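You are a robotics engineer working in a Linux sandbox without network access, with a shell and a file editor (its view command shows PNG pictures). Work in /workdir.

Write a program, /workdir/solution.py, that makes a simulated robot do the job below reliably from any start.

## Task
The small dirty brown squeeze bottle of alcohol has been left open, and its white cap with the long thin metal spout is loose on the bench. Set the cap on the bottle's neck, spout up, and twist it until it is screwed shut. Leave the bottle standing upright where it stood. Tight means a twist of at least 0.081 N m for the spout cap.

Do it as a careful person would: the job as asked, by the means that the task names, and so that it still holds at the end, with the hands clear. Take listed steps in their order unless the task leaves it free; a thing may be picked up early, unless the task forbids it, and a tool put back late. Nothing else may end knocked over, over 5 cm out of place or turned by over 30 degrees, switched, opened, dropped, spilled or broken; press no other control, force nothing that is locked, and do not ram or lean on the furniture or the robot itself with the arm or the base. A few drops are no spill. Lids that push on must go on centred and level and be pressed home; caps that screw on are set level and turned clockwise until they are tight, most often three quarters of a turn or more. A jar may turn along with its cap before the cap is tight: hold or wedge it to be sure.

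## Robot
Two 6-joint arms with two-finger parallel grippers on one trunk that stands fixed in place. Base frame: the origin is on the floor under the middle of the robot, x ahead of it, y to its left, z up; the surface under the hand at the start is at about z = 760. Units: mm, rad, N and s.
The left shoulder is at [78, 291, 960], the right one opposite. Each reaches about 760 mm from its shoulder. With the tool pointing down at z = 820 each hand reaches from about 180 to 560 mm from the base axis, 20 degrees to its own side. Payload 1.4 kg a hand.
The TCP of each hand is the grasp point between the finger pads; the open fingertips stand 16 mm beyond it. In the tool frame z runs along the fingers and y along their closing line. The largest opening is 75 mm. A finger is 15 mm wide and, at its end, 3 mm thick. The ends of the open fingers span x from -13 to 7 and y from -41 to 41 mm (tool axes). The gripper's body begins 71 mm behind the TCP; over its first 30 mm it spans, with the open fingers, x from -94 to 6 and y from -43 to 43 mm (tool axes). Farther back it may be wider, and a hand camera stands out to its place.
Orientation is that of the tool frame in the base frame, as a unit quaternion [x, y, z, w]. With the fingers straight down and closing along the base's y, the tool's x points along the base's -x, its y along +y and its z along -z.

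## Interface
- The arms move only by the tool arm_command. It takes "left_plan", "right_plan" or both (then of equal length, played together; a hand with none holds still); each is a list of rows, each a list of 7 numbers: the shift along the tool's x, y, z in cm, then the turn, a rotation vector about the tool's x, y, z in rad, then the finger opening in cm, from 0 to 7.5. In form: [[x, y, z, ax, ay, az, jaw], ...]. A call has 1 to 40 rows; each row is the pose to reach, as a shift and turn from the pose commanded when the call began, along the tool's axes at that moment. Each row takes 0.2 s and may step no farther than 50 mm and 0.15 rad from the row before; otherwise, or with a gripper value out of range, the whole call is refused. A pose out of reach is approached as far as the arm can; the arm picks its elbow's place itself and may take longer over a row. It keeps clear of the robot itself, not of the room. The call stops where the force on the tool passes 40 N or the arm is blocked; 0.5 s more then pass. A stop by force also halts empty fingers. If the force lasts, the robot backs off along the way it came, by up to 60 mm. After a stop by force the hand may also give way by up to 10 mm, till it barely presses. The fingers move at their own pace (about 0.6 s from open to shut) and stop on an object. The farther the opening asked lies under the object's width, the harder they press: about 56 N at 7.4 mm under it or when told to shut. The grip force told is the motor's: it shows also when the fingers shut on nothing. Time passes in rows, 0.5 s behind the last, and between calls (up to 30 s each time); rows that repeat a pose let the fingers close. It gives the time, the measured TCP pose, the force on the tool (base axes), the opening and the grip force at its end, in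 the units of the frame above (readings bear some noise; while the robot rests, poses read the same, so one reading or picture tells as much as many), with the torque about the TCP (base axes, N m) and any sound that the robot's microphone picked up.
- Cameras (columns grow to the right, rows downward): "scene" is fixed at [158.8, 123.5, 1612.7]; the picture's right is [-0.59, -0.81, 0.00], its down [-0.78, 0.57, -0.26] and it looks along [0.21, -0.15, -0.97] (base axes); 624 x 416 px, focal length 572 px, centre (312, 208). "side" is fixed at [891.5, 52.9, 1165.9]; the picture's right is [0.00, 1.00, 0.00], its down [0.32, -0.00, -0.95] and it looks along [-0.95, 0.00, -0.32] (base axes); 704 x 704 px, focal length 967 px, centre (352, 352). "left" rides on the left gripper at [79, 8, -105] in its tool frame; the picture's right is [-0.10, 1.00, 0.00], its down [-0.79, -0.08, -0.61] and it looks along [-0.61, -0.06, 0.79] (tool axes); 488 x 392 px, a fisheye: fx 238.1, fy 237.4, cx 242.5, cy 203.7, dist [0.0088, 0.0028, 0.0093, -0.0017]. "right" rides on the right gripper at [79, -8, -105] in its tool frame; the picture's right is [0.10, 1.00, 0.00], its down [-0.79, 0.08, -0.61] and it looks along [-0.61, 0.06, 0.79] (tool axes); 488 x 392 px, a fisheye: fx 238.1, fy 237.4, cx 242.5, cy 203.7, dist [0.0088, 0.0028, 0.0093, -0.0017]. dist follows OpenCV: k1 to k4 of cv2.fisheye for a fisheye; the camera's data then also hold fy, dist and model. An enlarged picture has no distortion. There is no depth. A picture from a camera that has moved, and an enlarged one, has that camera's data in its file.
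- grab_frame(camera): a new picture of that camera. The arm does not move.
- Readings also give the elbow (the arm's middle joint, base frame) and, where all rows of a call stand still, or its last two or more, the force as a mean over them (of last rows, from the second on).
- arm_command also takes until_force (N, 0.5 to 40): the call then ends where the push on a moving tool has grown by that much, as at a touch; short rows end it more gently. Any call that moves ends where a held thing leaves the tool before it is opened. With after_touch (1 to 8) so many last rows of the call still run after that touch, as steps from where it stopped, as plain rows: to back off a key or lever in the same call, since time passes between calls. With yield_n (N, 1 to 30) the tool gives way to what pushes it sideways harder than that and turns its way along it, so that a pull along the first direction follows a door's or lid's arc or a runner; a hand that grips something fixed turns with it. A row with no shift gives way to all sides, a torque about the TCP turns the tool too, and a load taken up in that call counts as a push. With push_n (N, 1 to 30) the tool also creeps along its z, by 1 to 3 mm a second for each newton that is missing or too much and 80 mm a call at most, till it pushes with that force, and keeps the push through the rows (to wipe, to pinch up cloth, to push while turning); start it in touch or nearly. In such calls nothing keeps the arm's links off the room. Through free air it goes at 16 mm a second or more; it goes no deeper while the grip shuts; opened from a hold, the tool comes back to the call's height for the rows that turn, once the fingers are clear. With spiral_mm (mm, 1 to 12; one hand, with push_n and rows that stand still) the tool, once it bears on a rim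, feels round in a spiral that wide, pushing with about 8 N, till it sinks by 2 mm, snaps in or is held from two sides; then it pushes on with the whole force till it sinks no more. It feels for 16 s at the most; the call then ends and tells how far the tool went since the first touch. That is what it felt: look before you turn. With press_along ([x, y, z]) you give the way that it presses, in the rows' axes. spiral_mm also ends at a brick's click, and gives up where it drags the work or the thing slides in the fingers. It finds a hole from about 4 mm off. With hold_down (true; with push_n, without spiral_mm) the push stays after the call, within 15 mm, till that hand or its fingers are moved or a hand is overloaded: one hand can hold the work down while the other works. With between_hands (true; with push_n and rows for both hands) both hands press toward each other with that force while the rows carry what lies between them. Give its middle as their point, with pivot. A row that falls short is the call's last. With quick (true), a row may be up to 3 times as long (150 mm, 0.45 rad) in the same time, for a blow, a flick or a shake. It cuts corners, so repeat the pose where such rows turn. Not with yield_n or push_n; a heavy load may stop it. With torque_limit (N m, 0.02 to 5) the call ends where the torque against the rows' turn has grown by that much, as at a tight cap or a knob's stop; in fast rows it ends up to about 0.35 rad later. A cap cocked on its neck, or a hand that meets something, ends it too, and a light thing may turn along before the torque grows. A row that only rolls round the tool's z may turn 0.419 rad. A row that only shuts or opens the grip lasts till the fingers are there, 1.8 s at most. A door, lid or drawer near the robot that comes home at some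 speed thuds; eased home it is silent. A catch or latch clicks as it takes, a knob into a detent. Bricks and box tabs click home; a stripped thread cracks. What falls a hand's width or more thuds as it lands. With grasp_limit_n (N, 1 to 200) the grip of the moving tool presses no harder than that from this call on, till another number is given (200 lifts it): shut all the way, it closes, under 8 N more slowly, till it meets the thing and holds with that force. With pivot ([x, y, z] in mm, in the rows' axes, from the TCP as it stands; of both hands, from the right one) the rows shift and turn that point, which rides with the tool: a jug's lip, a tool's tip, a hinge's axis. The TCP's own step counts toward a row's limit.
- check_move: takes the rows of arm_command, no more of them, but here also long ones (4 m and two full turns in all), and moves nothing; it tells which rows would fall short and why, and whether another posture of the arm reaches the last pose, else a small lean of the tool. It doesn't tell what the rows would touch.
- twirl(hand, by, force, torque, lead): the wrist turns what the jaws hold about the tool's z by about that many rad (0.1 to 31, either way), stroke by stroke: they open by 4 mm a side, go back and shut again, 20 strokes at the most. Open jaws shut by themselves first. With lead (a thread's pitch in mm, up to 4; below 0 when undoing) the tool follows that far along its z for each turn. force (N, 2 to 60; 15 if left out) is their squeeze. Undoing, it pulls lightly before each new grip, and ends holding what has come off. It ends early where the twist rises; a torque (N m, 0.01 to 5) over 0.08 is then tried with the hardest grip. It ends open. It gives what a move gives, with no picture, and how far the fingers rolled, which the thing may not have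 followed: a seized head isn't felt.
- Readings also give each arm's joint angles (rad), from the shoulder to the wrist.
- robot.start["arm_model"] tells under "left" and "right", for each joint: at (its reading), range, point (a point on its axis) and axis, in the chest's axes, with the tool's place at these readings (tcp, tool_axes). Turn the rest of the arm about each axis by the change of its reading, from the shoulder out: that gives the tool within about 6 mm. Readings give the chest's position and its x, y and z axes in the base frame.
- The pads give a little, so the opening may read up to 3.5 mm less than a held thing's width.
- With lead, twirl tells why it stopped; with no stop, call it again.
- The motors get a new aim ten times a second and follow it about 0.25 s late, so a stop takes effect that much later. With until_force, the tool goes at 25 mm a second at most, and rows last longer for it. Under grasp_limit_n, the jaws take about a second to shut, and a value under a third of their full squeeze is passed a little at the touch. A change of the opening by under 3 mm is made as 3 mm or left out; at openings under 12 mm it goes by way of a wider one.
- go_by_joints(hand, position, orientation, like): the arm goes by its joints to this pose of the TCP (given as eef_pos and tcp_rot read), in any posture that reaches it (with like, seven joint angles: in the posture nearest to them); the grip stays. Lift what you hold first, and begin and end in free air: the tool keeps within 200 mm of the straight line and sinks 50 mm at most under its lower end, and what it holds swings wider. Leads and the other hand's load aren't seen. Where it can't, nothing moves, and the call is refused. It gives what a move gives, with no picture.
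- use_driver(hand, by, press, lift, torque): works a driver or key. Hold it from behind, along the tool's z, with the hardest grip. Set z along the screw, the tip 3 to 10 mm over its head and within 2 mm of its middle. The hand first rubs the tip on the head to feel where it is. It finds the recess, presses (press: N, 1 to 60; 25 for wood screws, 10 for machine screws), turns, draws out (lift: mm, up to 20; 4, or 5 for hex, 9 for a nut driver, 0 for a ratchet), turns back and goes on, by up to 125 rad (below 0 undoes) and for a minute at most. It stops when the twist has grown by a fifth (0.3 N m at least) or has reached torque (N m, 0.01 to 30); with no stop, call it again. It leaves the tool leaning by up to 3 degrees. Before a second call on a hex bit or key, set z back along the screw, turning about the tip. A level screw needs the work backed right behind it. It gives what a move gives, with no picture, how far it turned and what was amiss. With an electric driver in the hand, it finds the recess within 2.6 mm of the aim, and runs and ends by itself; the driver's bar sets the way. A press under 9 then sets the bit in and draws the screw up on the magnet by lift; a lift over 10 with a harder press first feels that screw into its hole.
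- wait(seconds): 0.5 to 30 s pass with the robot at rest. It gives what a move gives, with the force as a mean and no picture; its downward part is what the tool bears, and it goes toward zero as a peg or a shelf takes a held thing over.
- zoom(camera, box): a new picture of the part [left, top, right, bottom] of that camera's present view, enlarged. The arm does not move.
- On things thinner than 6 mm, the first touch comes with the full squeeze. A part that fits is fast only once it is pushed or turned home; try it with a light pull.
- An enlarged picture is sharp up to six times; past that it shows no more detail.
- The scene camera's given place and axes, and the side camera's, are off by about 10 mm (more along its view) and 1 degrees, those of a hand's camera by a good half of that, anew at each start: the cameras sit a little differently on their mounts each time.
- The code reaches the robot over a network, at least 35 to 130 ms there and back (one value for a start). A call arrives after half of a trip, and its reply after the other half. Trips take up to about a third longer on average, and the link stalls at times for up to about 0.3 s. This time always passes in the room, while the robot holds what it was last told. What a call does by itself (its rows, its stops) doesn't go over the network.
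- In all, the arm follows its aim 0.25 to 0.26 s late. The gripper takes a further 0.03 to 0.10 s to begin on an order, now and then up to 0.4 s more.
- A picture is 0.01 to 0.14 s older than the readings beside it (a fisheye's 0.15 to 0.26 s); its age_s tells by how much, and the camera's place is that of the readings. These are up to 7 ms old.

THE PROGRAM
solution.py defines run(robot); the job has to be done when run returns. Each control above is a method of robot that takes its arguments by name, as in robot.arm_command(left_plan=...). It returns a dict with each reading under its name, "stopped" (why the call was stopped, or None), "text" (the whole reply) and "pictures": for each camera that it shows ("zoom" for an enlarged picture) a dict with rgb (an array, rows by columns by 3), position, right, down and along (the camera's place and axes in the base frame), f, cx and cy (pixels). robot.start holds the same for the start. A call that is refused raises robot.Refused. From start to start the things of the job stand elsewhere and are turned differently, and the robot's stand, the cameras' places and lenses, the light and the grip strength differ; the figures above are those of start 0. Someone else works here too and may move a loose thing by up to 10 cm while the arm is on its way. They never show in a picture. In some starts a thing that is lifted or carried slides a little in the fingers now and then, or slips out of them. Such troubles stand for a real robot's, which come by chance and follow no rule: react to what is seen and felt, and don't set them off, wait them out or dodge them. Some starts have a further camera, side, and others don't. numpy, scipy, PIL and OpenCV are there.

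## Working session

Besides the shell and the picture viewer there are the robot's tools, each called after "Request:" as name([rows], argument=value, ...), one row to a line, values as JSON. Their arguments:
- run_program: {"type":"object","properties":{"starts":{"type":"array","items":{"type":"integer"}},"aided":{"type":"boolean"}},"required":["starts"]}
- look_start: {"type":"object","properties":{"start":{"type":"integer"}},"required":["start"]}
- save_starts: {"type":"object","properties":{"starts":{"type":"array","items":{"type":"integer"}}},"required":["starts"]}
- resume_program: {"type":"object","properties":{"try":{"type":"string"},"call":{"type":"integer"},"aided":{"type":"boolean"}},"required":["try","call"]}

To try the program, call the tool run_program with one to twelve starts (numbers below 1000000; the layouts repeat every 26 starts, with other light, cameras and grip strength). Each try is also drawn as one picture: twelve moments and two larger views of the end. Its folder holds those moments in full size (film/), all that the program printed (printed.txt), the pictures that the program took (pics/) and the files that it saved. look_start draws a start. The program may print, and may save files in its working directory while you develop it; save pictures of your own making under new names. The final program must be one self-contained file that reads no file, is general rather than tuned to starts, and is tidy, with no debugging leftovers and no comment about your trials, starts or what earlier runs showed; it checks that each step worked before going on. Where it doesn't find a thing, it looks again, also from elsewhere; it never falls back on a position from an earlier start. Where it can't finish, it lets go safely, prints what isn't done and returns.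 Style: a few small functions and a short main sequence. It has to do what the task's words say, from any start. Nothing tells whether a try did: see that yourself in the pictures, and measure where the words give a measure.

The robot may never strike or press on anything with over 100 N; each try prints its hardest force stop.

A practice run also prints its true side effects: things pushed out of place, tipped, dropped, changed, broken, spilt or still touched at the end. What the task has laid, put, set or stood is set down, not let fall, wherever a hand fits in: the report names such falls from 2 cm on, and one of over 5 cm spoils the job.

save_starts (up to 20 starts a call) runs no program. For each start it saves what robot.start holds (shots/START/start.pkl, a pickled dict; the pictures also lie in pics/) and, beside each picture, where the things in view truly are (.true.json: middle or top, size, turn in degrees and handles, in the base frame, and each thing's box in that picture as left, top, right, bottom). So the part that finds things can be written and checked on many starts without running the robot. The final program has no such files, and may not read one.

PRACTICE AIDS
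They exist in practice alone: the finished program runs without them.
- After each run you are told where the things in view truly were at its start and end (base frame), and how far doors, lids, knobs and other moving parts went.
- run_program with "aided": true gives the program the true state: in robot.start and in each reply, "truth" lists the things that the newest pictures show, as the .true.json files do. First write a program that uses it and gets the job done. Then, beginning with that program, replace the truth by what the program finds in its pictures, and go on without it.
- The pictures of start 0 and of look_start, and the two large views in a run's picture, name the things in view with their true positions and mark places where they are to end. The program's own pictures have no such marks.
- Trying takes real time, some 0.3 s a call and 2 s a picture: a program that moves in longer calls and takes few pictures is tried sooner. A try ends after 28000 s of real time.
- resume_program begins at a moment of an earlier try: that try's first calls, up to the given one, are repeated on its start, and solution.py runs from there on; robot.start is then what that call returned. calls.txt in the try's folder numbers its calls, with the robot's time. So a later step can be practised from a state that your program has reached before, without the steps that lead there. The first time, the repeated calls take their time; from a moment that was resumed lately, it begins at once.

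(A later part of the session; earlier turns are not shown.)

Request:
run_program(starts=[26,27,29,19,21,31,32,33,34,35,36,37], aided=true)

```text
start 26: the program ran to its end; ended at 300 s after 206 calls; force stops 0; side effects: none; picture: runs/027_start26/film.png
truly, at the start (base frame, mm): alcohol squeeze bottle middle [403.0, 17.0, 802.0], turned 84.0 degrees; spout cap middle [360.0, 60.0, 782.0], turned 90.0 degrees; bottle side middle [405.0, 31.0, 797.0], slid to -0.0 (shut 0.0, open 5.0); three-wing screwdriver middle [547.0, 172.0, 822.0], turned 90.0 degrees; flat screwdriver middle [547.0, 148.0, 822.0], turned 90.0 degrees; star screwdriver middle [547.0, 124.0, 822.0], turned 90.0 degrees; screwdriver rack middle [545.0, 135.0, 794.0], turned 90.0 degrees; bottle cap middle [610.0, 265.0, 872.0], turned 30.0 degrees; alcohol refill bottle middle [610.0, 265.0, 817.0], turned 30.0 degrees; bottle cap middle [640.0, 345.0, 892.0], turned 30.0 degrees; customer phone middle [582.0, -58.0, 764.0], turned 88.0 degrees; replacement battery middle [585.0, 30.0, 762.0], turned 93.0 degrees; customer phone middle [585.0, -145.0, 764.0], turned 92.0 degrees; parts tray middle [640.0, 155.0, 767.0], turned 90.0 degrees; distilled water bottle middle [640.0, 345.0, 827.0], turned 30.0 degrees; soldering iron middle [555.0, 433.0, 798.0], turned 90.0 degrees
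truly, at the end (base frame, mm): alcohol squeeze bottle middle [406.0, 13.0, 802.0], turned 77.0 degrees; three-wing screwdriver middle [547.0, 172.0, 822.0], turned 90.0 degrees; spout cap middle [406.0, 13.0, 867.0], turned 174.0 degrees; soldering iron middle [555.0, 433.0, 798.0], turned 90.0 degrees; flat screwdriver middle [547.0, 148.0, 822.0], turned 90.0 degrees; solder reel middle [560.0, -370.0, 774.0], turned 110.0 degrees; bottle cap middle [610.0, 265.0, 872.0], turned 30.0 degrees; bottle side middle [409.0, 27.0, 797.0], slid to -0.0 (shut 0.0, open 5.0); star screwdriver middle [547.0, 124.0, 822.0], turned 90.0 degrees; iron rest middle [555.0, 460.0, 781.0], turned 90.0 degrees; screwdriver rack middle [545.0, 135.0, 794.0], turned 90.0 degrees; bit case lid middle [581.0, -265.0, 780.0], turned to -0.0 degrees (shut 0.0, open 110.0); bottle cap middle [640.0, 345.0, 892.0], turned 30.0 degrees; alcohol refill bottle middle [610.0, 265.0, 817.0], turned 30.0 degrees; bit case middle [580.0, -265.0, 769.0], turned 90.0 degrees; distilled water bottle middle [640.0, 345.0, 827.0], turned 30.0 degrees
truly, parts that move: bottle side slides from 0 (shut) to 5 (open) mm: -0 at the start, -0 to -0 on the way, -0 at the end; bit case lid turns from 0 (shut) to 110 (open) degrees: -0 at the start, -0 to -0 on the way, -0 at the end
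Done: the cap is screwed tight and the bottle stands where it stood.

start 27: the program ran to its end; ended at 309 s after 234 calls; force stops 0; side effects: none; picture: runs/027_start27/film.png
truly, at the start (base frame, mm): alcohol squeeze bottle middle [415.0, -72.0, 802.0], turned 49.0 degrees; spout cap middle [360.0, -40.0, 782.0], turned 90.0 degrees; bottle side middle [425.0, -61.0, 797.0], slid to -0.0 (shut 0.0, open 5.0); three-wing screwdriver middle [547.0, 72.0, 822.0], turned 90.0 degrees; flat screwdriver middle [547.0, 48.0, 822.0], turned 90.0 degrees; star screwdriver middle [547.0, 24.0, 822.0], turned 90.0 degrees; screwdriver rack middle [545.0, 35.0, 794.0], turned 90.0 degrees; bottle cap middle [610.0, 165.0, 872.0], turned 30.0 degrees; customer phone middle [582.0, -158.0, 764.0], turned 88.0 degrees; customer phone middle [585.0, -245.0, 764.0], turned 92.0 degrees; replacement battery middle [585.0, -70.0, 762.0], turned 93.0 degrees; alcohol refill bottle middle [610.0, 165.0, 817.0], turned 30.0 degrees; bit case lid middle [582.0, -365.0, 780.0], turned to -0.0 degrees (shut 0.0, open 110.0); bit case middle [580.0, -365.0, 769.0], turned 90.0 degrees; bottle cap middle [640.0, 245.0, 892.0], turned 30.0 degrees; parts tray middle [640.0, 55.0, 767.0], turned 90.0 degrees
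truly, at the end (base frame, mm): alcohol squeeze bottle middle [416.0, -77.0, 802.0], turned 35.0 degrees; soldering iron middle [555.0, 333.0, 798.0], turned 90.0 degrees; iron rest middle [555.0, 360.0, 781.0], turned 90.0 degrees; spout cap middle [416.0, -77.0, 867.0], turned 165.0 degrees; bottle side middle [428.0, -68.0, 797.0], slid to -0.0 (shut 0.0, open 5.0); bottle cap middle [640.0, 245.0, 892.0], turned 30.0 degrees; bit case lid middle [582.0, -365.0, 780.0], turned to -0.0 degrees (shut 0.0, open 110.0); bottle cap middle [610.0, 165.0, 872.0], turned 30.0 degrees; bit case middle [580.0, -365.0, 769.0], turned 90.0 degrees; solder reel middle [560.0, -470.0, 774.0], turned 110.0 degrees; soldering dial middle [647.0, 451.0, 844.0], turned to 0.0 degrees (shut 0.0, open 180.0); distilled water bottle middle [640.0, 245.0, 827.0], turned 30.0 degrees; customer phone middle [585.0, -245.0, 764.0], turned 92.0 degrees; alcohol refill bottle middle [610.0, 165.0, 817.0], turned 30.0 degrees; three-wing screwdriver middle [547.0, 72.0, 822.0], turned 90.0 degrees; flat screwdriver middle [547.0, 48.0, 822.0], turned 90.0 degrees
truly, parts that move: bottle side slides from 0 (shut) to 5 (open) mm: -0 at the start, -0 to 1.4 on the way, -0 at the end; bit case lid turns from 0 (shut) to 110 (open) degrees: -0 at the start, -0 to -0 on the way, -0 at the end; soldering dial turns from 0 (shut) to 180 (open) degrees: 0 at the start, 0 to 0 on the way, 0 at the end
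Done: the cap is screwed tight and the bottle stands where it stood.

start 29: the program ran to its end; ended at 376 s after 265 calls; force stops 0; side effects: none; picture: runs/027_start29/film.png
truly, at the start (base frame, mm): alcohol squeeze bottle middle [464.0, -64.0, 802.0], turned -161.0 degrees; spout cap middle [410.0, -40.0, 782.0], turned 90.0 degrees; bottle side middle [450.0, -69.0, 797.0], slid to -0.0 (shut 0.0, open 5.0); three-wing screwdriver middle [597.0, 72.0, 822.0], turned 90.0 degrees; flat screwdriver middle [597.0, 48.0, 822.0], turned 90.0 degrees; star screwdriver middle [597.0, 24.0, 822.0], turned 90.0 degrees; screwdriver rack middle [595.0, 35.0, 794.0], turned 90.0 degrees; bottle cap middle [660.0, 165.0, 872.0], turned 30.0 degrees; alcohol refill bottle middle [660.0, 165.0, 817.0], turned 30.0 degrees; customer phone middle [632.0, -158.0, 764.0], turned 88.0 degrees
truly, at the end (base frame, mm): alcohol squeeze bottle middle [470.0, -59.0, 802.0], turned 165.0 degrees; spout cap middle [470.0, -59.0, 867.0], turned 145.0 degrees; soldering iron middle [605.0, 333.0, 798.0], turned 90.0 degrees; bottle side middle [456.0, -55.0, 797.0], slid to -0.0 (shut 0.0, open 5.0); iron rest middle [605.0, 360.0, 781.0], turned 90.0 degrees; bit case lid middle [631.0, -365.0, 780.0], turned to -0.0 degrees (shut 0.0, open 110.0); solder reel middle [610.0, -470.0, 774.0], turned 110.0 degrees; bit case middle [630.0, -365.0, 769.0], turned 90.0 degrees
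truly, parts that move: bottle side slides from 0 (shut) to 5 (open) mm: -0 at the start, -0 to 2 on the way, -0 at the end; bit case lid turns from 0 (shut) to 110 (open) degrees: -0 at the start, -0 to -0 on the way, -0 at the end
Done: the cap is screwed tight and the bottle stands where it stood.

start 19: the program ran to its end; ended at 414 s after 331 calls; force stops 0; side effects: alcohol bottle tipped; spilled 23 ml or g; alcohol bottle was pushed out of place; something was spilt; picture: runs/027_start19/film.png
truly, at the start (base frame, mm): alcohol squeeze bottle middle [426.0, -66.0, 802.0], turned 80.0 degrees; spout cap middle [360.0, 10.0, 782.0], turned 90.0 degrees; bottle side middle [429.0, -52.0, 797.0], slid to -0.0 (shut 0.0, open 5.0); star screwdriver middle [547.0, 74.0, 822.0], turned 90.0 degrees; flat screwdriver middle [547.0, 98.0, 822.0], turned 90.0 degrees; three-wing screwdriver middle [547.0, 122.0, 822.0], turned 90.0 degrees; screwdriver rack middle [545.0, 85.0, 794.0], turned 90.0 degrees; customer phone middle [582.0, -108.0, 764.0], turned 88.0 degrees; customer phone middle [585.0, -195.0, 764.0], turned 92.0 degrees; replacement battery middle [585.0, -20.0, 762.0], turned 93.0 degrees; bottle cap middle [610.0, 215.0, 872.0], turned 30.0 degrees; bit case lid middle [582.0, -315.0, 780.0], turned to -0.0 degrees (shut 0.0, open 110.0); bit case middle [580.0, -315.0, 769.0], turned 90.0 degrees; alcohol refill bottle middle [610.0, 215.0, 817.0], turned 30.0 degrees; parts tray middle [640.0, 105.0, 767.0], turned 90.0 degrees
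truly, at the end (base frame, mm): alcohol squeeze bottle middle [373.0, 25.0, 777.0], turned -57.0 degrees; spout cap middle [376.0, 178.0, 782.0], turned 113.0 degrees; soldering iron middle [555.0, 383.0, 798.0], turned 90.0 degrees; iron rest middle [555.0, 410.0, 781.0], turned 90.0 degrees; solder reel middle [560.0, -420.0, 774.0], turned 110.0 degrees; bit case lid middle [582.0, -315.0, 780.0], turned to -0.0 degrees (shut 0.0, open 110.0); bottle cap middle [610.0, 215.0, 872.0], turned 30.0 degrees; bottle cap middle [640.0, 295.0, 892.0], turned 30.0 degrees; three-wing screwdriver middle [547.0, 122.0, 822.0], turned 90.0 degrees; bit case middle [580.0, -315.0, 769.0], turned 90.0 degrees; bottle side middle [381.0, 21.0, 789.0], slid to -0.0 (shut 0.0, open 5.0); flat screwdriver middle [547.0, 98.0, 822.0], turned 90.0 degrees; alcohol refill bottle middle [610.0, 215.0, 817.0], turned 30.0 degrees; distilled water bottle middle [640.0, 295.0, 827.0], turned 30.0 degrees; star screwdriver middle [547.0, 74.0, 822.0], turned 90.0 degrees; customer phone middle [585.0, -195.0, 764.0], turned 92.0 degrees
truly, parts that move: bottle side slides from 0 (shut) to 5 (open) mm: -0 at the start, -0 to -0 on the way, -0 at the end; bit case lid turns from 0 (shut) to 110 (open) degrees: -0 at the start, -0 to -0 on the way, -0 at the end; soldering dial turns from 0 (shut) to 180 (open) degrees: 0 at the start, 0 to 0 on the way, 0 at the end
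Trouble: the bottle is not where it was expected.
Trouble: the bottle is nowhere to be seen.
Trouble: the bottle is nowhere to be seen.
Trouble: the bottle is nowhere to be seen.
Trouble: the bottle is nowhere to be seen.
Not done: the cap is not on the bottle.

start 21: the program ran to its end; ended at 324 s after 225 calls; force stops 0; side effects: none; picture: runs/027_start21/film.png
truly, at the start (base frame, mm): alcohol squeeze bottle middle [378.0, -40.0, 802.0], turned -20.0 degrees; bottle side middle [392.0, -45.0, 797.0], slid to -0.0 (shut 0.0, open 5.0); spout cap middle [360.0, 60.0, 782.0], turned 90.0 degrees; star screwdriver middle [547.0, 124.0, 822.0], turned 90.0 degrees; flat screwdriver middle [547.0, 148.0, 822.0], turned 90.0 degrees; three-wing screwdriver middle [547.0, 172.0, 822.0], turned 90.0 degrees; customer phone middle [585.0, -145.0, 764.0], turned 92.0 degrees; bit case lid middle [582.0, -265.0, 780.0], turned to -0.0 degrees (shut 0.0, open 110.0); screwdriver rack middle [545.0, 135.0, 794.0], turned 90.0 degrees; customer phone middle [582.0, -58.0, 764.0], turned 88.0 degrees; bit case middle [580.0, -265.0, 769.0], turned 90.0 degrees; solder reel middle [560.0, -370.0, 774.0], turned 110.0 degrees; replacement battery middle [585.0, 30.0, 762.0], turned 93.0 degrees; jar lid middle [675.0, -240.0, 832.0], turned 100.0 degrees; bottle cap middle [610.0, 265.0, 872.0], turned 30.0 degrees; waste solvent jar middle [675.0, -240.0, 797.0], turned 100.0 degrees
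truly, at the end (base frame, mm): alcohol squeeze bottle middle [376.0, -39.0, 802.0], turned -2.0 degrees; spout cap middle [376.0, -39.0, 867.0], turned -172.0 degrees; solder reel middle [560.0, -370.0, 774.0], turned 110.0 degrees; bottle side middle [390.0, -39.0, 797.0], slid to -0.0 (shut 0.0, open 5.0); three-wing screwdriver middle [547.0, 172.0, 822.0], turned 90.0 degrees; bit case lid middle [582.0, -265.0, 780.0], turned to -0.0 degrees (shut 0.0, open 110.0); soldering iron middle [555.0, 433.0, 798.0], turned 90.0 degrees; flat screwdriver middle [547.0, 148.0, 822.0], turned 90.0 degrees; bit case middle [580.0, -265.0, 769.0], turned 90.0 degrees; bottle cap middle [610.0, 265.0, 872.0], turned 30.0 degrees; star screwdriver middle [547.0, 124.0, 822.0], turned 90.0 degrees; iron rest middle [555.0, 460.0, 781.0], turned 90.0 degrees; bottle cap middle [640.0, 345.0, 892.0], turned 30.0 degrees; screwdriver rack middle [545.0, 135.0, 794.0], turned 90.0 degrees; alcohol refill bottle middle [610.0, 265.0, 817.0], turned 30.0 degrees; customer phone middle [585.0, -145.0, 764.0], turned 92.0 degrees
truly, parts that move: bottle side slides from 0 (shut) to 5 (open) mm: -0 at the start, -0 to 1.6 on the way, -0 at the end; bit case lid turns from 0 (shut) to 110 (open) degrees: -0 at the start, -0 to -0 on the way, -0 at the end
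Done: the cap is screwed tight and the bottle stands where it stood.

start 31: the program ran to its end; ended at 311 s after 228 calls; force stops 0; side effects: none; picture: runs/027_start31/film.png
truly, at the start (base frame, mm): alcohol squeeze bottle middle [399.0, -44.0, 802.0], turned -83.0 degrees; spout cap middle [360.0, 60.0, 782.0], turned 90.0 degrees; bottle side middle [401.0, -58.0, 797.0], slid to -0.0 (shut 0.0, open 5.0); star screwdriver middle [547.0, 124.0, 822.0], turned 90.0 degrees; flat screwdriver middle [547.0, 148.0, 822.0], turned 90.0 degrees; three-wing screwdriver middle [547.0, 172.0, 822.0], turned 90.0 degrees; screwdriver rack middle [545.0, 135.0, 794.0], turned 90.0 degrees; bottle cap middle [610.0, 265.0, 872.0], turned 30.0 degrees; replacement battery middle [585.0, 30.0, 762.0], turned 93.0 degrees; customer phone middle [585.0, -145.0, 764.0], turned 92.0 degrees; alcohol refill bottle middle [610.0, 265.0, 817.0], turned 30.0 degrees; bit case lid middle [582.0, -265.0, 780.0], turned to -0.0 degrees (shut 0.0, open 110.0); customer phone middle [582.0, -58.0, 764.0], turned 88.0 degrees; bit case middle [580.0, -265.0, 769.0], turned 90.0 degrees; parts tray middle [640.0, 155.0, 767.0], turned 90.0 degrees; bottle cap middle [640.0, 345.0, 892.0], turned 30.0 degrees
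truly, at the end (base frame, mm): alcohol squeeze bottle middle [399.0, -46.0, 802.0], turned -83.0 degrees; three-wing screwdriver middle [547.0, 172.0, 822.0], turned 90.0 degrees; flat screwdriver middle [547.0, 148.0, 822.0], turned 90.0 degrees; solder reel middle [560.0, -370.0, 774.0], turned 110.0 degrees; spout cap middle [399.0, -46.0, 867.0], turned 173.0 degrees; bottle cap middle [610.0, 265.0, 872.0], turned 30.0 degrees; star screwdriver middle [547.0, 124.0, 822.0], turned 90.0 degrees; bottle side middle [400.0, -60.0, 797.0], slid to -0.0 (shut 0.0, open 5.0); bottle cap middle [640.0, 345.0, 892.0], turned 30.0 degrees; bit case lid middle [582.0, -265.0, 780.0], turned to -0.0 degrees (shut 0.0, open 110.0); screwdriver rack middle [545.0, 135.0, 794.0], turned 90.0 degrees; alcohol refill bottle middle [610.0, 265.0, 817.0], turned 30.0 degrees; bit case middle [580.0, -265.0, 769.0], turned 90.0 degrees; distilled water bottle middle [640.0, 345.0, 827.0], turned 30.0 degrees; customer phone middle [585.0, -145.0, 764.0], turned 92.0 degrees
truly, parts that move: bottle side slides from 0 (shut) to 5 (open) mm: -0 at the start, -0 to -0 on the way, -0 at the end; bit case lid turns from 0 (shut) to 110 (open) degrees: -0 at the start, -0 to -0 on the way, -0 at the end
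Done: the cap is screwed tight and the bottle stands where it stood.

start 32: the program ran to its end; ended at 304 s after 228 calls; force stops 0; side effects: none; picture: runs/027_start32/film.png
truly, at the start (base frame, mm): alcohol squeeze bottle middle [405.0, -62.0, 802.0], turned 151.0 degrees; spout cap middle [360.0, 60.0, 782.0], turned 90.0 degrees; bottle side middle [393.0, -55.0, 797.0], slid to -0.0 (shut 0.0, open 5.0); flat screwdriver middle [547.0, 148.0, 822.0], turned 90.0 degrees; star screwdriver middle [547.0, 124.0, 822.0], turned 90.0 degrees; three-wing screwdriver middle [547.0, 172.0, 822.0], turned 90.0 degrees; screwdriver rack middle [545.0, 135.0, 794.0], turned 90.0 degrees; bottle cap middle [610.0, 265.0, 872.0], turned 30.0 degrees; customer phone middle [585.0, -145.0, 764.0], turned 92.0 degrees; bit case lid middle [582.0, -265.0, 780.0], turned to -0.0 degrees (shut 0.0, open 110.0); alcohol refill bottle middle [610.0, 265.0, 817.0], turned 30.0 degrees; replacement battery middle [585.0, 30.0, 762.0], turned 93.0 degrees; bit case middle [580.0, -265.0, 769.0], turned 90.0 degrees; customer phone middle [582.0, -58.0, 764.0], turned 88.0 degrees; bottle cap middle [640.0, 345.0, 892.0], turned 30.0 degrees; parts tray middle [640.0, 155.0, 767.0], turned 90.0 degrees
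truly, at the end (base frame, mm): alcohol squeeze bottle middle [407.0, -62.0, 802.0], turned 162.0 degrees; spout cap middle [407.0, -62.0, 867.0], turned 175.0 degrees; bottle side middle [393.0, -58.0, 797.0], slid to -0.0 (shut 0.0, open 5.0); soldering iron middle [555.0, 433.0, 798.0], turned 90.0 degrees; three-wing screwdriver middle [547.0, 172.0, 822.0], turned 90.0 degrees; iron rest middle [555.0, 460.0, 781.0], turned 90.0 degrees; flat screwdriver middle [547.0, 148.0, 822.0], turned 90.0 degrees; bottle cap middle [610.0, 265.0, 872.0], turned 30.0 degrees; solder reel middle [560.0, -370.0, 774.0], turned 110.0 degrees; star screwdriver middle [547.0, 124.0, 822.0], turned 90.0 degrees; bottle cap middle [640.0, 345.0, 892.0], turned 30.0 degrees; bit case lid middle [582.0, -265.0, 780.0], turned to -0.0 degrees (shut 0.0, open 110.0); alcohol refill bottle middle [610.0, 265.0, 817.0], turned 30.0 degrees; screwdriver rack middle [545.0, 135.0, 794.0], turned 90.0 degrees; bit case middle [580.0, -265.0, 769.0], turned 90.0 degrees; distilled water bottle middle [640.0, 345.0, 827.0], turned 30.0 degrees
truly, parts that move: bottle side slides from 0 (shut) to 5 (open) mm: -0 at the start, -0 to 1.3 on the way, -0 at the end; bit case lid turns from 0 (shut) to 110 (open) degrees: -0 at the start, -0 to -0 on the way, -0 at the end
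Done: the cap is screwed tight and the bottle stands where it stood.

start 33: the program ran to its end; ended at 640 s after 478 calls; force stops 0; side effects: none; picture: runs/027_start33/film.png
truly, at the start (base frame, mm): alcohol squeeze bottle middle [510.0, -193.0, 802.0], turned 72.0 degrees; spout cap middle [410.0, -40.0, 782.0], turned 90.0 degrees; bottle side middle [515.0, -179.0, 797.0], slid to -0.0 (shut 0.0, open 5.0); star screwdriver middle [597.0, 24.0, 822.0], turned 90.0 degrees; flat screwdriver middle [597.0, 48.0, 822.0], turned 90.0 degrees; three-wing screwdriver middle [597.0, 72.0, 822.0], turned 90.0 degrees; screwdriver rack middle [595.0, 35.0, 794.0], turned 90.0 degrees; customer phone middle [635.0, -245.0, 764.0], turned 92.0 degrees; bit case lid middle [632.0, -365.0, 780.0], turned to -0.0 degrees (shut 0.0, open 110.0); customer phone middle [632.0, -158.0, 764.0], turned 88.0 degrees; bit case middle [630.0, -365.0, 769.0], turned 90.0 degrees; bottle cap middle [660.0, 165.0, 872.0], turned 30.0 degrees; replacement battery middle [635.0, -70.0, 762.0], turned 93.0 degrees; solder reel middle [610.0, -470.0, 774.0], turned 110.0 degrees
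truly, at the end (base frame, mm): alcohol squeeze bottle middle [513.0, -193.0, 802.0], turned 70.0 degrees; spout cap middle [513.0, -193.0, 867.0], turned 160.0 degrees; bottle side middle [518.0, -180.0, 797.0], slid to -0.0 (shut 0.0, open 5.0); soldering iron middle [605.0, 333.0, 798.0], turned 90.0 degrees; iron rest middle [605.0, 360.0, 781.0], turned 90.0 degrees; bit case lid middle [632.0, -365.0, 780.0], turned to -0.0 degrees (shut 0.0, open 110.0); bit case middle [630.0, -365.0, 769.0], turned 90.0 degrees; solder reel middle [610.0, -470.0, 774.0], turned 110.0 degrees; customer phone middle [635.0, -245.0, 764.0], turned 92.0 degrees; bottle cap middle [660.0, 165.0, 872.0], turned 30.0 degrees; bottle cap middle [690.0, 245.0, 892.0], turned 30.0 degrees; three-wing screwdriver middle [597.0, 72.0, 822.0], turned 90.0 degrees
truly, parts that move: bottle side slides from 0 (shut) to 5 (open) mm: -0 at the start, -0 to -0 on the way, -0 at the end; bit case lid turns from 0 (shut) to 110 (open) degrees: -0 at the start, -0 to -0 on the way, -0 at the end
Trouble: the cap is not where it was expected.
Trouble: the bottle is nowhere to be seen.
Trouble: the bottle is nowhere to be seen.
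Trouble: the bottle is nowhere to be seen.
Trouble: the bottle is nowhere to be seen.
Not done: the cap is tight, but the bottle is not seen standing where it stood.

start 34: the program ran to its end; ended at 291 s after 217 calls; force stops 0; side effects: none; picture: runs/027_start34/film.png
truly, at the start (base frame, mm): alcohol squeeze bottle middle [413.0, -67.0, 802.0], turned -50.0 degrees; bottle side middle [422.0, -78.0, 797.0], slid to -0.0 (shut 0.0, open 5.0); spout cap middle [360.0, -40.0, 782.0], turned 90.0 degrees; three-wing screwdriver middle [547.0, 72.0, 822.0], turned 90.0 degrees; flat screwdriver middle [547.0, 48.0, 822.0], turned 90.0 degrees; star screwdriver middle [547.0, 24.0, 822.0], turned 90.0 degrees; screwdriver rack middle [545.0, 35.0, 794.0], turned 90.0 degrees; bottle cap middle [610.0, 165.0, 872.0], turned 30.0 degrees; customer phone middle [582.0, -158.0, 764.0], turned 88.0 degrees; customer phone middle [585.0, -245.0, 764.0], turned 92.0 degrees; replacement battery middle [585.0, -70.0, 762.0], turned 93.0 degrees; alcohol refill bottle middle [610.0, 165.0, 817.0], turned 30.0 degrees; bit case lid middle [582.0, -365.0, 780.0], turned to -0.0 degrees (shut 0.0, open 110.0); bit case middle [580.0, -365.0, 769.0], turned 90.0 degrees; bottle cap middle [640.0, 245.0, 892.0], turned 30.0 degrees; parts tray middle [640.0, 55.0, 767.0], turned 90.0 degrees
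truly, at the end (base frame, mm): alcohol squeeze bottle middle [416.0, -65.0, 802.0], turned -45.0 degrees; soldering iron middle [555.0, 333.0, 798.0], turned 90.0 degrees; spout cap middle [416.0, -65.0, 867.0], turned -176.0 degrees; iron rest middle [555.0, 360.0, 781.0], turned 90.0 degrees; bottle side middle [426.0, -76.0, 797.0], slid to -0.0 (shut 0.0, open 5.0); bit case lid middle [582.0, -365.0, 780.0], turned to -0.0 degrees (shut 0.0, open 110.0); solder reel middle [560.0, -470.0, 774.0], turned 110.0 degrees; bottle cap middle [640.0, 245.0, 892.0], turned 30.0 degrees; bottle cap middle [610.0, 165.0, 872.0], turned 30.0 degrees; bit case middle [580.0, -365.0, 769.0], turned 90.0 degrees; three-wing screwdriver middle [547.0, 72.0, 822.0], turned 90.0 degrees; customer phone middle [585.0, -245.0, 764.0], turned 92.0 degrees; alcohol refill bottle middle [610.0, 165.0, 817.0], turned 30.0 degrees; distilled water bottle middle [640.0, 245.0, 827.0], turned 30.0 degrees; flat screwdriver middle [547.0, 48.0, 822.0], turned 90.0 degrees; soldering dial middle [647.0, 451.0, 844.0], turned to 0.0 degrees (shut 0.0, open 180.0)
truly, parts that move: bottle side slides from 0 (shut) to 5 (open) mm: -0 at the start, -0 to -0 on the way, -0 at the end; bit case lid turns from 0 (shut) to 110 (open) degrees: -0 at the start, -0 to -0 on the way, -0 at the end; soldering dial turns from 0 (shut) to 180 (open) degrees: 0 at the start, 0 to 0 on the way, 0 at the end
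Done: the cap is screwed tight and the bottle stands where it stood.

start 35: the program ran to its end; ended at 320 s after 223 calls; force stops 0; side effects: none; picture: runs/027_start35/film.png
truly, at the start (base frame, mm): alcohol squeeze bottle middle [445.0, -101.0, 802.0], turned 179.0 degrees; bottle side middle [431.0, -101.0, 797.0], slid to -0.0 (shut 0.0, open 5.0); spout cap middle [360.0, -40.0, 782.0], turned 90.0 degrees; three-wing screwdriver middle [547.0, 72.0, 822.0], turned 90.0 degrees; flat screwdriver middle [547.0, 48.0, 822.0], turned 90.0 degrees; star screwdriver middle [547.0, 24.0, 822.0], turned 90.0 degrees; screwdriver rack middle [545.0, 35.0, 794.0], turned 90.0 degrees; bottle cap middle [610.0, 165.0, 872.0], turned 30.0 degrees; customer phone middle [582.0, -158.0, 764.0], turned 88.0 degrees; customer phone middle [585.0, -245.0, 764.0], turned 92.0 degrees; replacement battery middle [585.0, -70.0, 762.0], turned 93.0 degrees; alcohol refill bottle middle [610.0, 165.0, 817.0], turned 30.0 degrees; bit case lid middle [582.0, -365.0, 780.0], turned to -0.0 degrees (shut 0.0, open 110.0); bottle cap middle [640.0, 245.0, 892.0], turned 30.0 degrees; bit case middle [580.0, -365.0, 769.0], turned 90.0 degrees; parts tray middle [640.0, 55.0, 767.0], turned 90.0 degrees
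truly, at the end (base frame, mm): alcohol squeeze bottle middle [452.0, -105.0, 802.0], turned 172.0 degrees; spout cap middle [452.0, -105.0, 867.0], turned 167.0 degrees; soldering iron middle [555.0, 333.0, 798.0], turned 90.0 degrees; bottle side middle [437.0, -103.0, 797.0], slid to -0.0 (shut 0.0, open 5.0); iron rest middle [555.0, 360.0, 781.0], turned 90.0 degrees; bit case lid middle [582.0, -365.0, 780.0], turned to -0.0 degrees (shut 0.0, open 110.0); solder reel middle [560.0, -470.0, 774.0], turned 110.0 degrees; bit case middle [580.0, -365.0, 769.0], turned 90.0 degrees; bottle cap middle [640.0, 245.0, 892.0], turned 30.0 degrees; bottle cap middle [610.0, 165.0, 872.0], turned 30.0 degrees; customer phone middle [585.0, -245.0, 764.0], turned 92.0 degrees; three-wing screwdriver middle [547.0, 72.0, 822.0], turned 90.0 degrees; alcohol refill bottle middle [610.0, 165.0, 817.0], turned 30.0 degrees; distilled water bottle middle [640.0, 245.0, 827.0], turned 30.0 degrees; flat screwdriver middle [547.0, 48.0, 822.0], turned 90.0 degrees; soldering dial middle [647.0, 451.0, 844.0], turned to 0.0 degrees (shut 0.0, open 180.0)
truly, parts that move: bottle side slides from 0 (shut) to 5 (open) mm: -0 at the start, -0 to 2.4 on the way, -0 at the end; bit case lid turns from 0 (shut) to 110 (open) degrees: -0 at the start, -0 to -0 on the way, -0 at the end; soldering dial turns from 0 (shut) to 180 (open) degrees: 0 at the start, 0 to 0 on the way, 0 at the end
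Done: the cap is screwed tight and the bottle stands where it stood.

start 36: the program ran to its end; ended at 324 s after 221 calls; force stops 0; side effects: none; picture: runs/027_start36/film.png
truly, at the start (base frame, mm): alcohol squeeze bottle middle [459.0, -126.0, 802.0], turned -14.0 degrees; spout cap middle [360.0, 10.0, 782.0], turned 90.0 degrees; bottle side middle [473.0, -129.0, 797.0], slid to -0.0 (shut 0.0, open 5.0); star screwdriver middle [547.0, 74.0, 822.0], turned 90.0 degrees; flat screwdriver middle [547.0, 98.0, 822.0], turned 90.0 degrees; bit case lid middle [581.0, -315.0, 780.0], turned to -0.0 degrees (shut 0.0, open 110.0); three-wing screwdriver middle [547.0, 122.0, 822.0], turned 90.0 degrees; bit case middle [580.0, -315.0, 769.0], turned 90.0 degrees; customer phone middle [585.0, -195.0, 764.0], turned 92.0 degrees; screwdriver rack middle [545.0, 85.0, 794.0], turned 90.0 degrees; solder reel middle [560.0, -420.0, 774.0], turned 110.0 degrees; customer phone middle [582.0, -108.0, 764.0], turned 88.0 degrees; jar lid middle [675.0, -290.0, 832.0], turned 100.0 degrees; waste solvent jar middle [675.0, -290.0, 797.0], turned 100.0 degrees; bottle cap middle [610.0, 215.0, 872.0], turned 30.0 degrees; replacement battery middle [585.0, -20.0, 762.0], turned 93.0 degrees
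truly, at the end (base frame, mm): alcohol squeeze bottle middle [455.0, -127.0, 802.0], turned -16.0 degrees; spout cap middle [455.0, -127.0, 867.0], turned 168.0 degrees; bottle side middle [469.0, -131.0, 797.0], slid to -0.0 (shut 0.0, open 5.0); soldering iron middle [555.0, 383.0, 798.0], turned 90.0 degrees; iron rest middle [555.0, 410.0, 781.0], turned 90.0 degrees; solder reel middle [560.0, -420.0, 774.0], turned 110.0 degrees; bottle cap middle [610.0, 215.0, 872.0], turned 30.0 degrees; bit case lid middle [581.0, -315.0, 780.0], turned to -0.0 degrees (shut 0.0, open 110.0); three-wing screwdriver middle [547.0, 122.0, 822.0], turned 90.0 degrees; bottle cap middle [640.0, 295.0, 892.0], turned 30.0 degrees; bit case middle [580.0, -315.0, 769.0], turned 90.0 degrees; flat screwdriver middle [547.0, 98.0, 822.0], turned 90.0 degrees; alcohol refill bottle middle [610.0, 215.0, 817.0], turned 30.0 degrees; star screwdriver middle [547.0, 74.0, 822.0], turned 90.0 degrees; distilled water bottle middle [640.0, 295.0, 827.0], turned 30.0 degrees; customer phone middle [585.0, -195.0, 764.0], turned 92.0 degrees
truly, parts that move: bottle side slides from 0 (shut) to 5 (open) mm: -0 at the start, -0 to 2.3 on the way, -0 at the end; bit case lid turns from 0 (shut) to 110 (open) degrees: -0 at the start, -0 to -0 on the way, -0 at the end
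Done: the cap is screwed tight and the bottle stands where it stood.

start 37: the program ran to its end; ended at 287 s after 208 calls; force stops 0; side effects: none; picture: runs/027_start37/film.png
truly, at the start (base frame, mm): alcohol squeeze bottle middle [441.0, -57.0, 802.0], turned 178.0 degrees; bottle side middle [427.0, -56.0, 797.0], slid to -0.0 (shut 0.0, open 5.0); spout cap middle [410.0, 60.0, 782.0], turned 90.0 degrees; flat screwdriver middle [597.0, 148.0, 822.0], turned 90.0 degrees; star screwdriver middle [597.0, 124.0, 822.0], turned 90.0 degrees; three-wing screwdriver middle [597.0, 172.0, 822.0], turned 90.0 degrees; screwdriver rack middle [595.0, 135.0, 794.0], turned 90.0 degrees; bottle cap middle [660.0, 265.0, 872.0], turned 30.0 degrees; customer phone middle [635.0, -145.0, 764.0], turned 92.0 degrees; customer phone middle [632.0, -58.0, 764.0], turned 88.0 degrees; bit case lid middle [632.0, -265.0, 780.0], turned to -0.0 degrees (shut 0.0, open 110.0); bit case middle [630.0, -265.0, 769.0], turned 90.0 degrees; replacement battery middle [635.0, 30.0, 762.0], turned 93.0 degrees; alcohol refill bottle middle [660.0, 265.0, 817.0], turned 30.0 degrees; solder reel middle [610.0, -370.0, 774.0], turned 110.0 degrees
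truly, at the end (base frame, mm): alcohol squeeze bottle middle [444.0, -60.0, 802.0], turned 176.0 degrees; spout cap middle [444.0, -60.0, 867.0], turned 168.0 degrees; bottle side middle [430.0, -59.0, 797.0], slid to -0.0 (shut 0.0, open 5.0); solder reel middle [610.0, -370.0, 774.0], turned 110.0 degrees; soldering iron middle [605.0, 433.0, 798.0], turned 90.0 degrees; three-wing screwdriver middle [597.0, 172.0, 822.0], turned 90.0 degrees; bit case lid middle [632.0, -265.0, 780.0], turned to -0.0 degrees (shut 0.0, open 110.0); flat screwdriver middle [597.0, 148.0, 822.0], turned 90.0 degrees; iron rest middle [605.0, 460.0, 781.0], turned 90.0 degrees; bit case middle [630.0, -265.0, 769.0], turned 90.0 degrees; bottle cap middle [660.0, 265.0, 872.0], turned 30.0 degrees; star screwdriver middle [597.0, 124.0, 822.0], turned 90.0 degrees; bottle cap middle [690.0, 345.0, 892.0], turned 30.0 degrees; screwdriver rack middle [595.0, 135.0, 794.0], turned 90.0 degrees; alcohol refill bottle middle [660.0, 265.0, 817.0], turned 30.0 degrees
truly, parts that move: bottle side slides from 0 (shut) to 5 (open) mm: -0 at the start, -0 to 2.1 on the way, -0 at the end; bit case lid turns from 0 (shut) to 110 (open) degrees: -0 at the start, -0 to -0 on the way, -0 at the end
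Done: the cap is screwed tight and the bottle stands where it stood.
```

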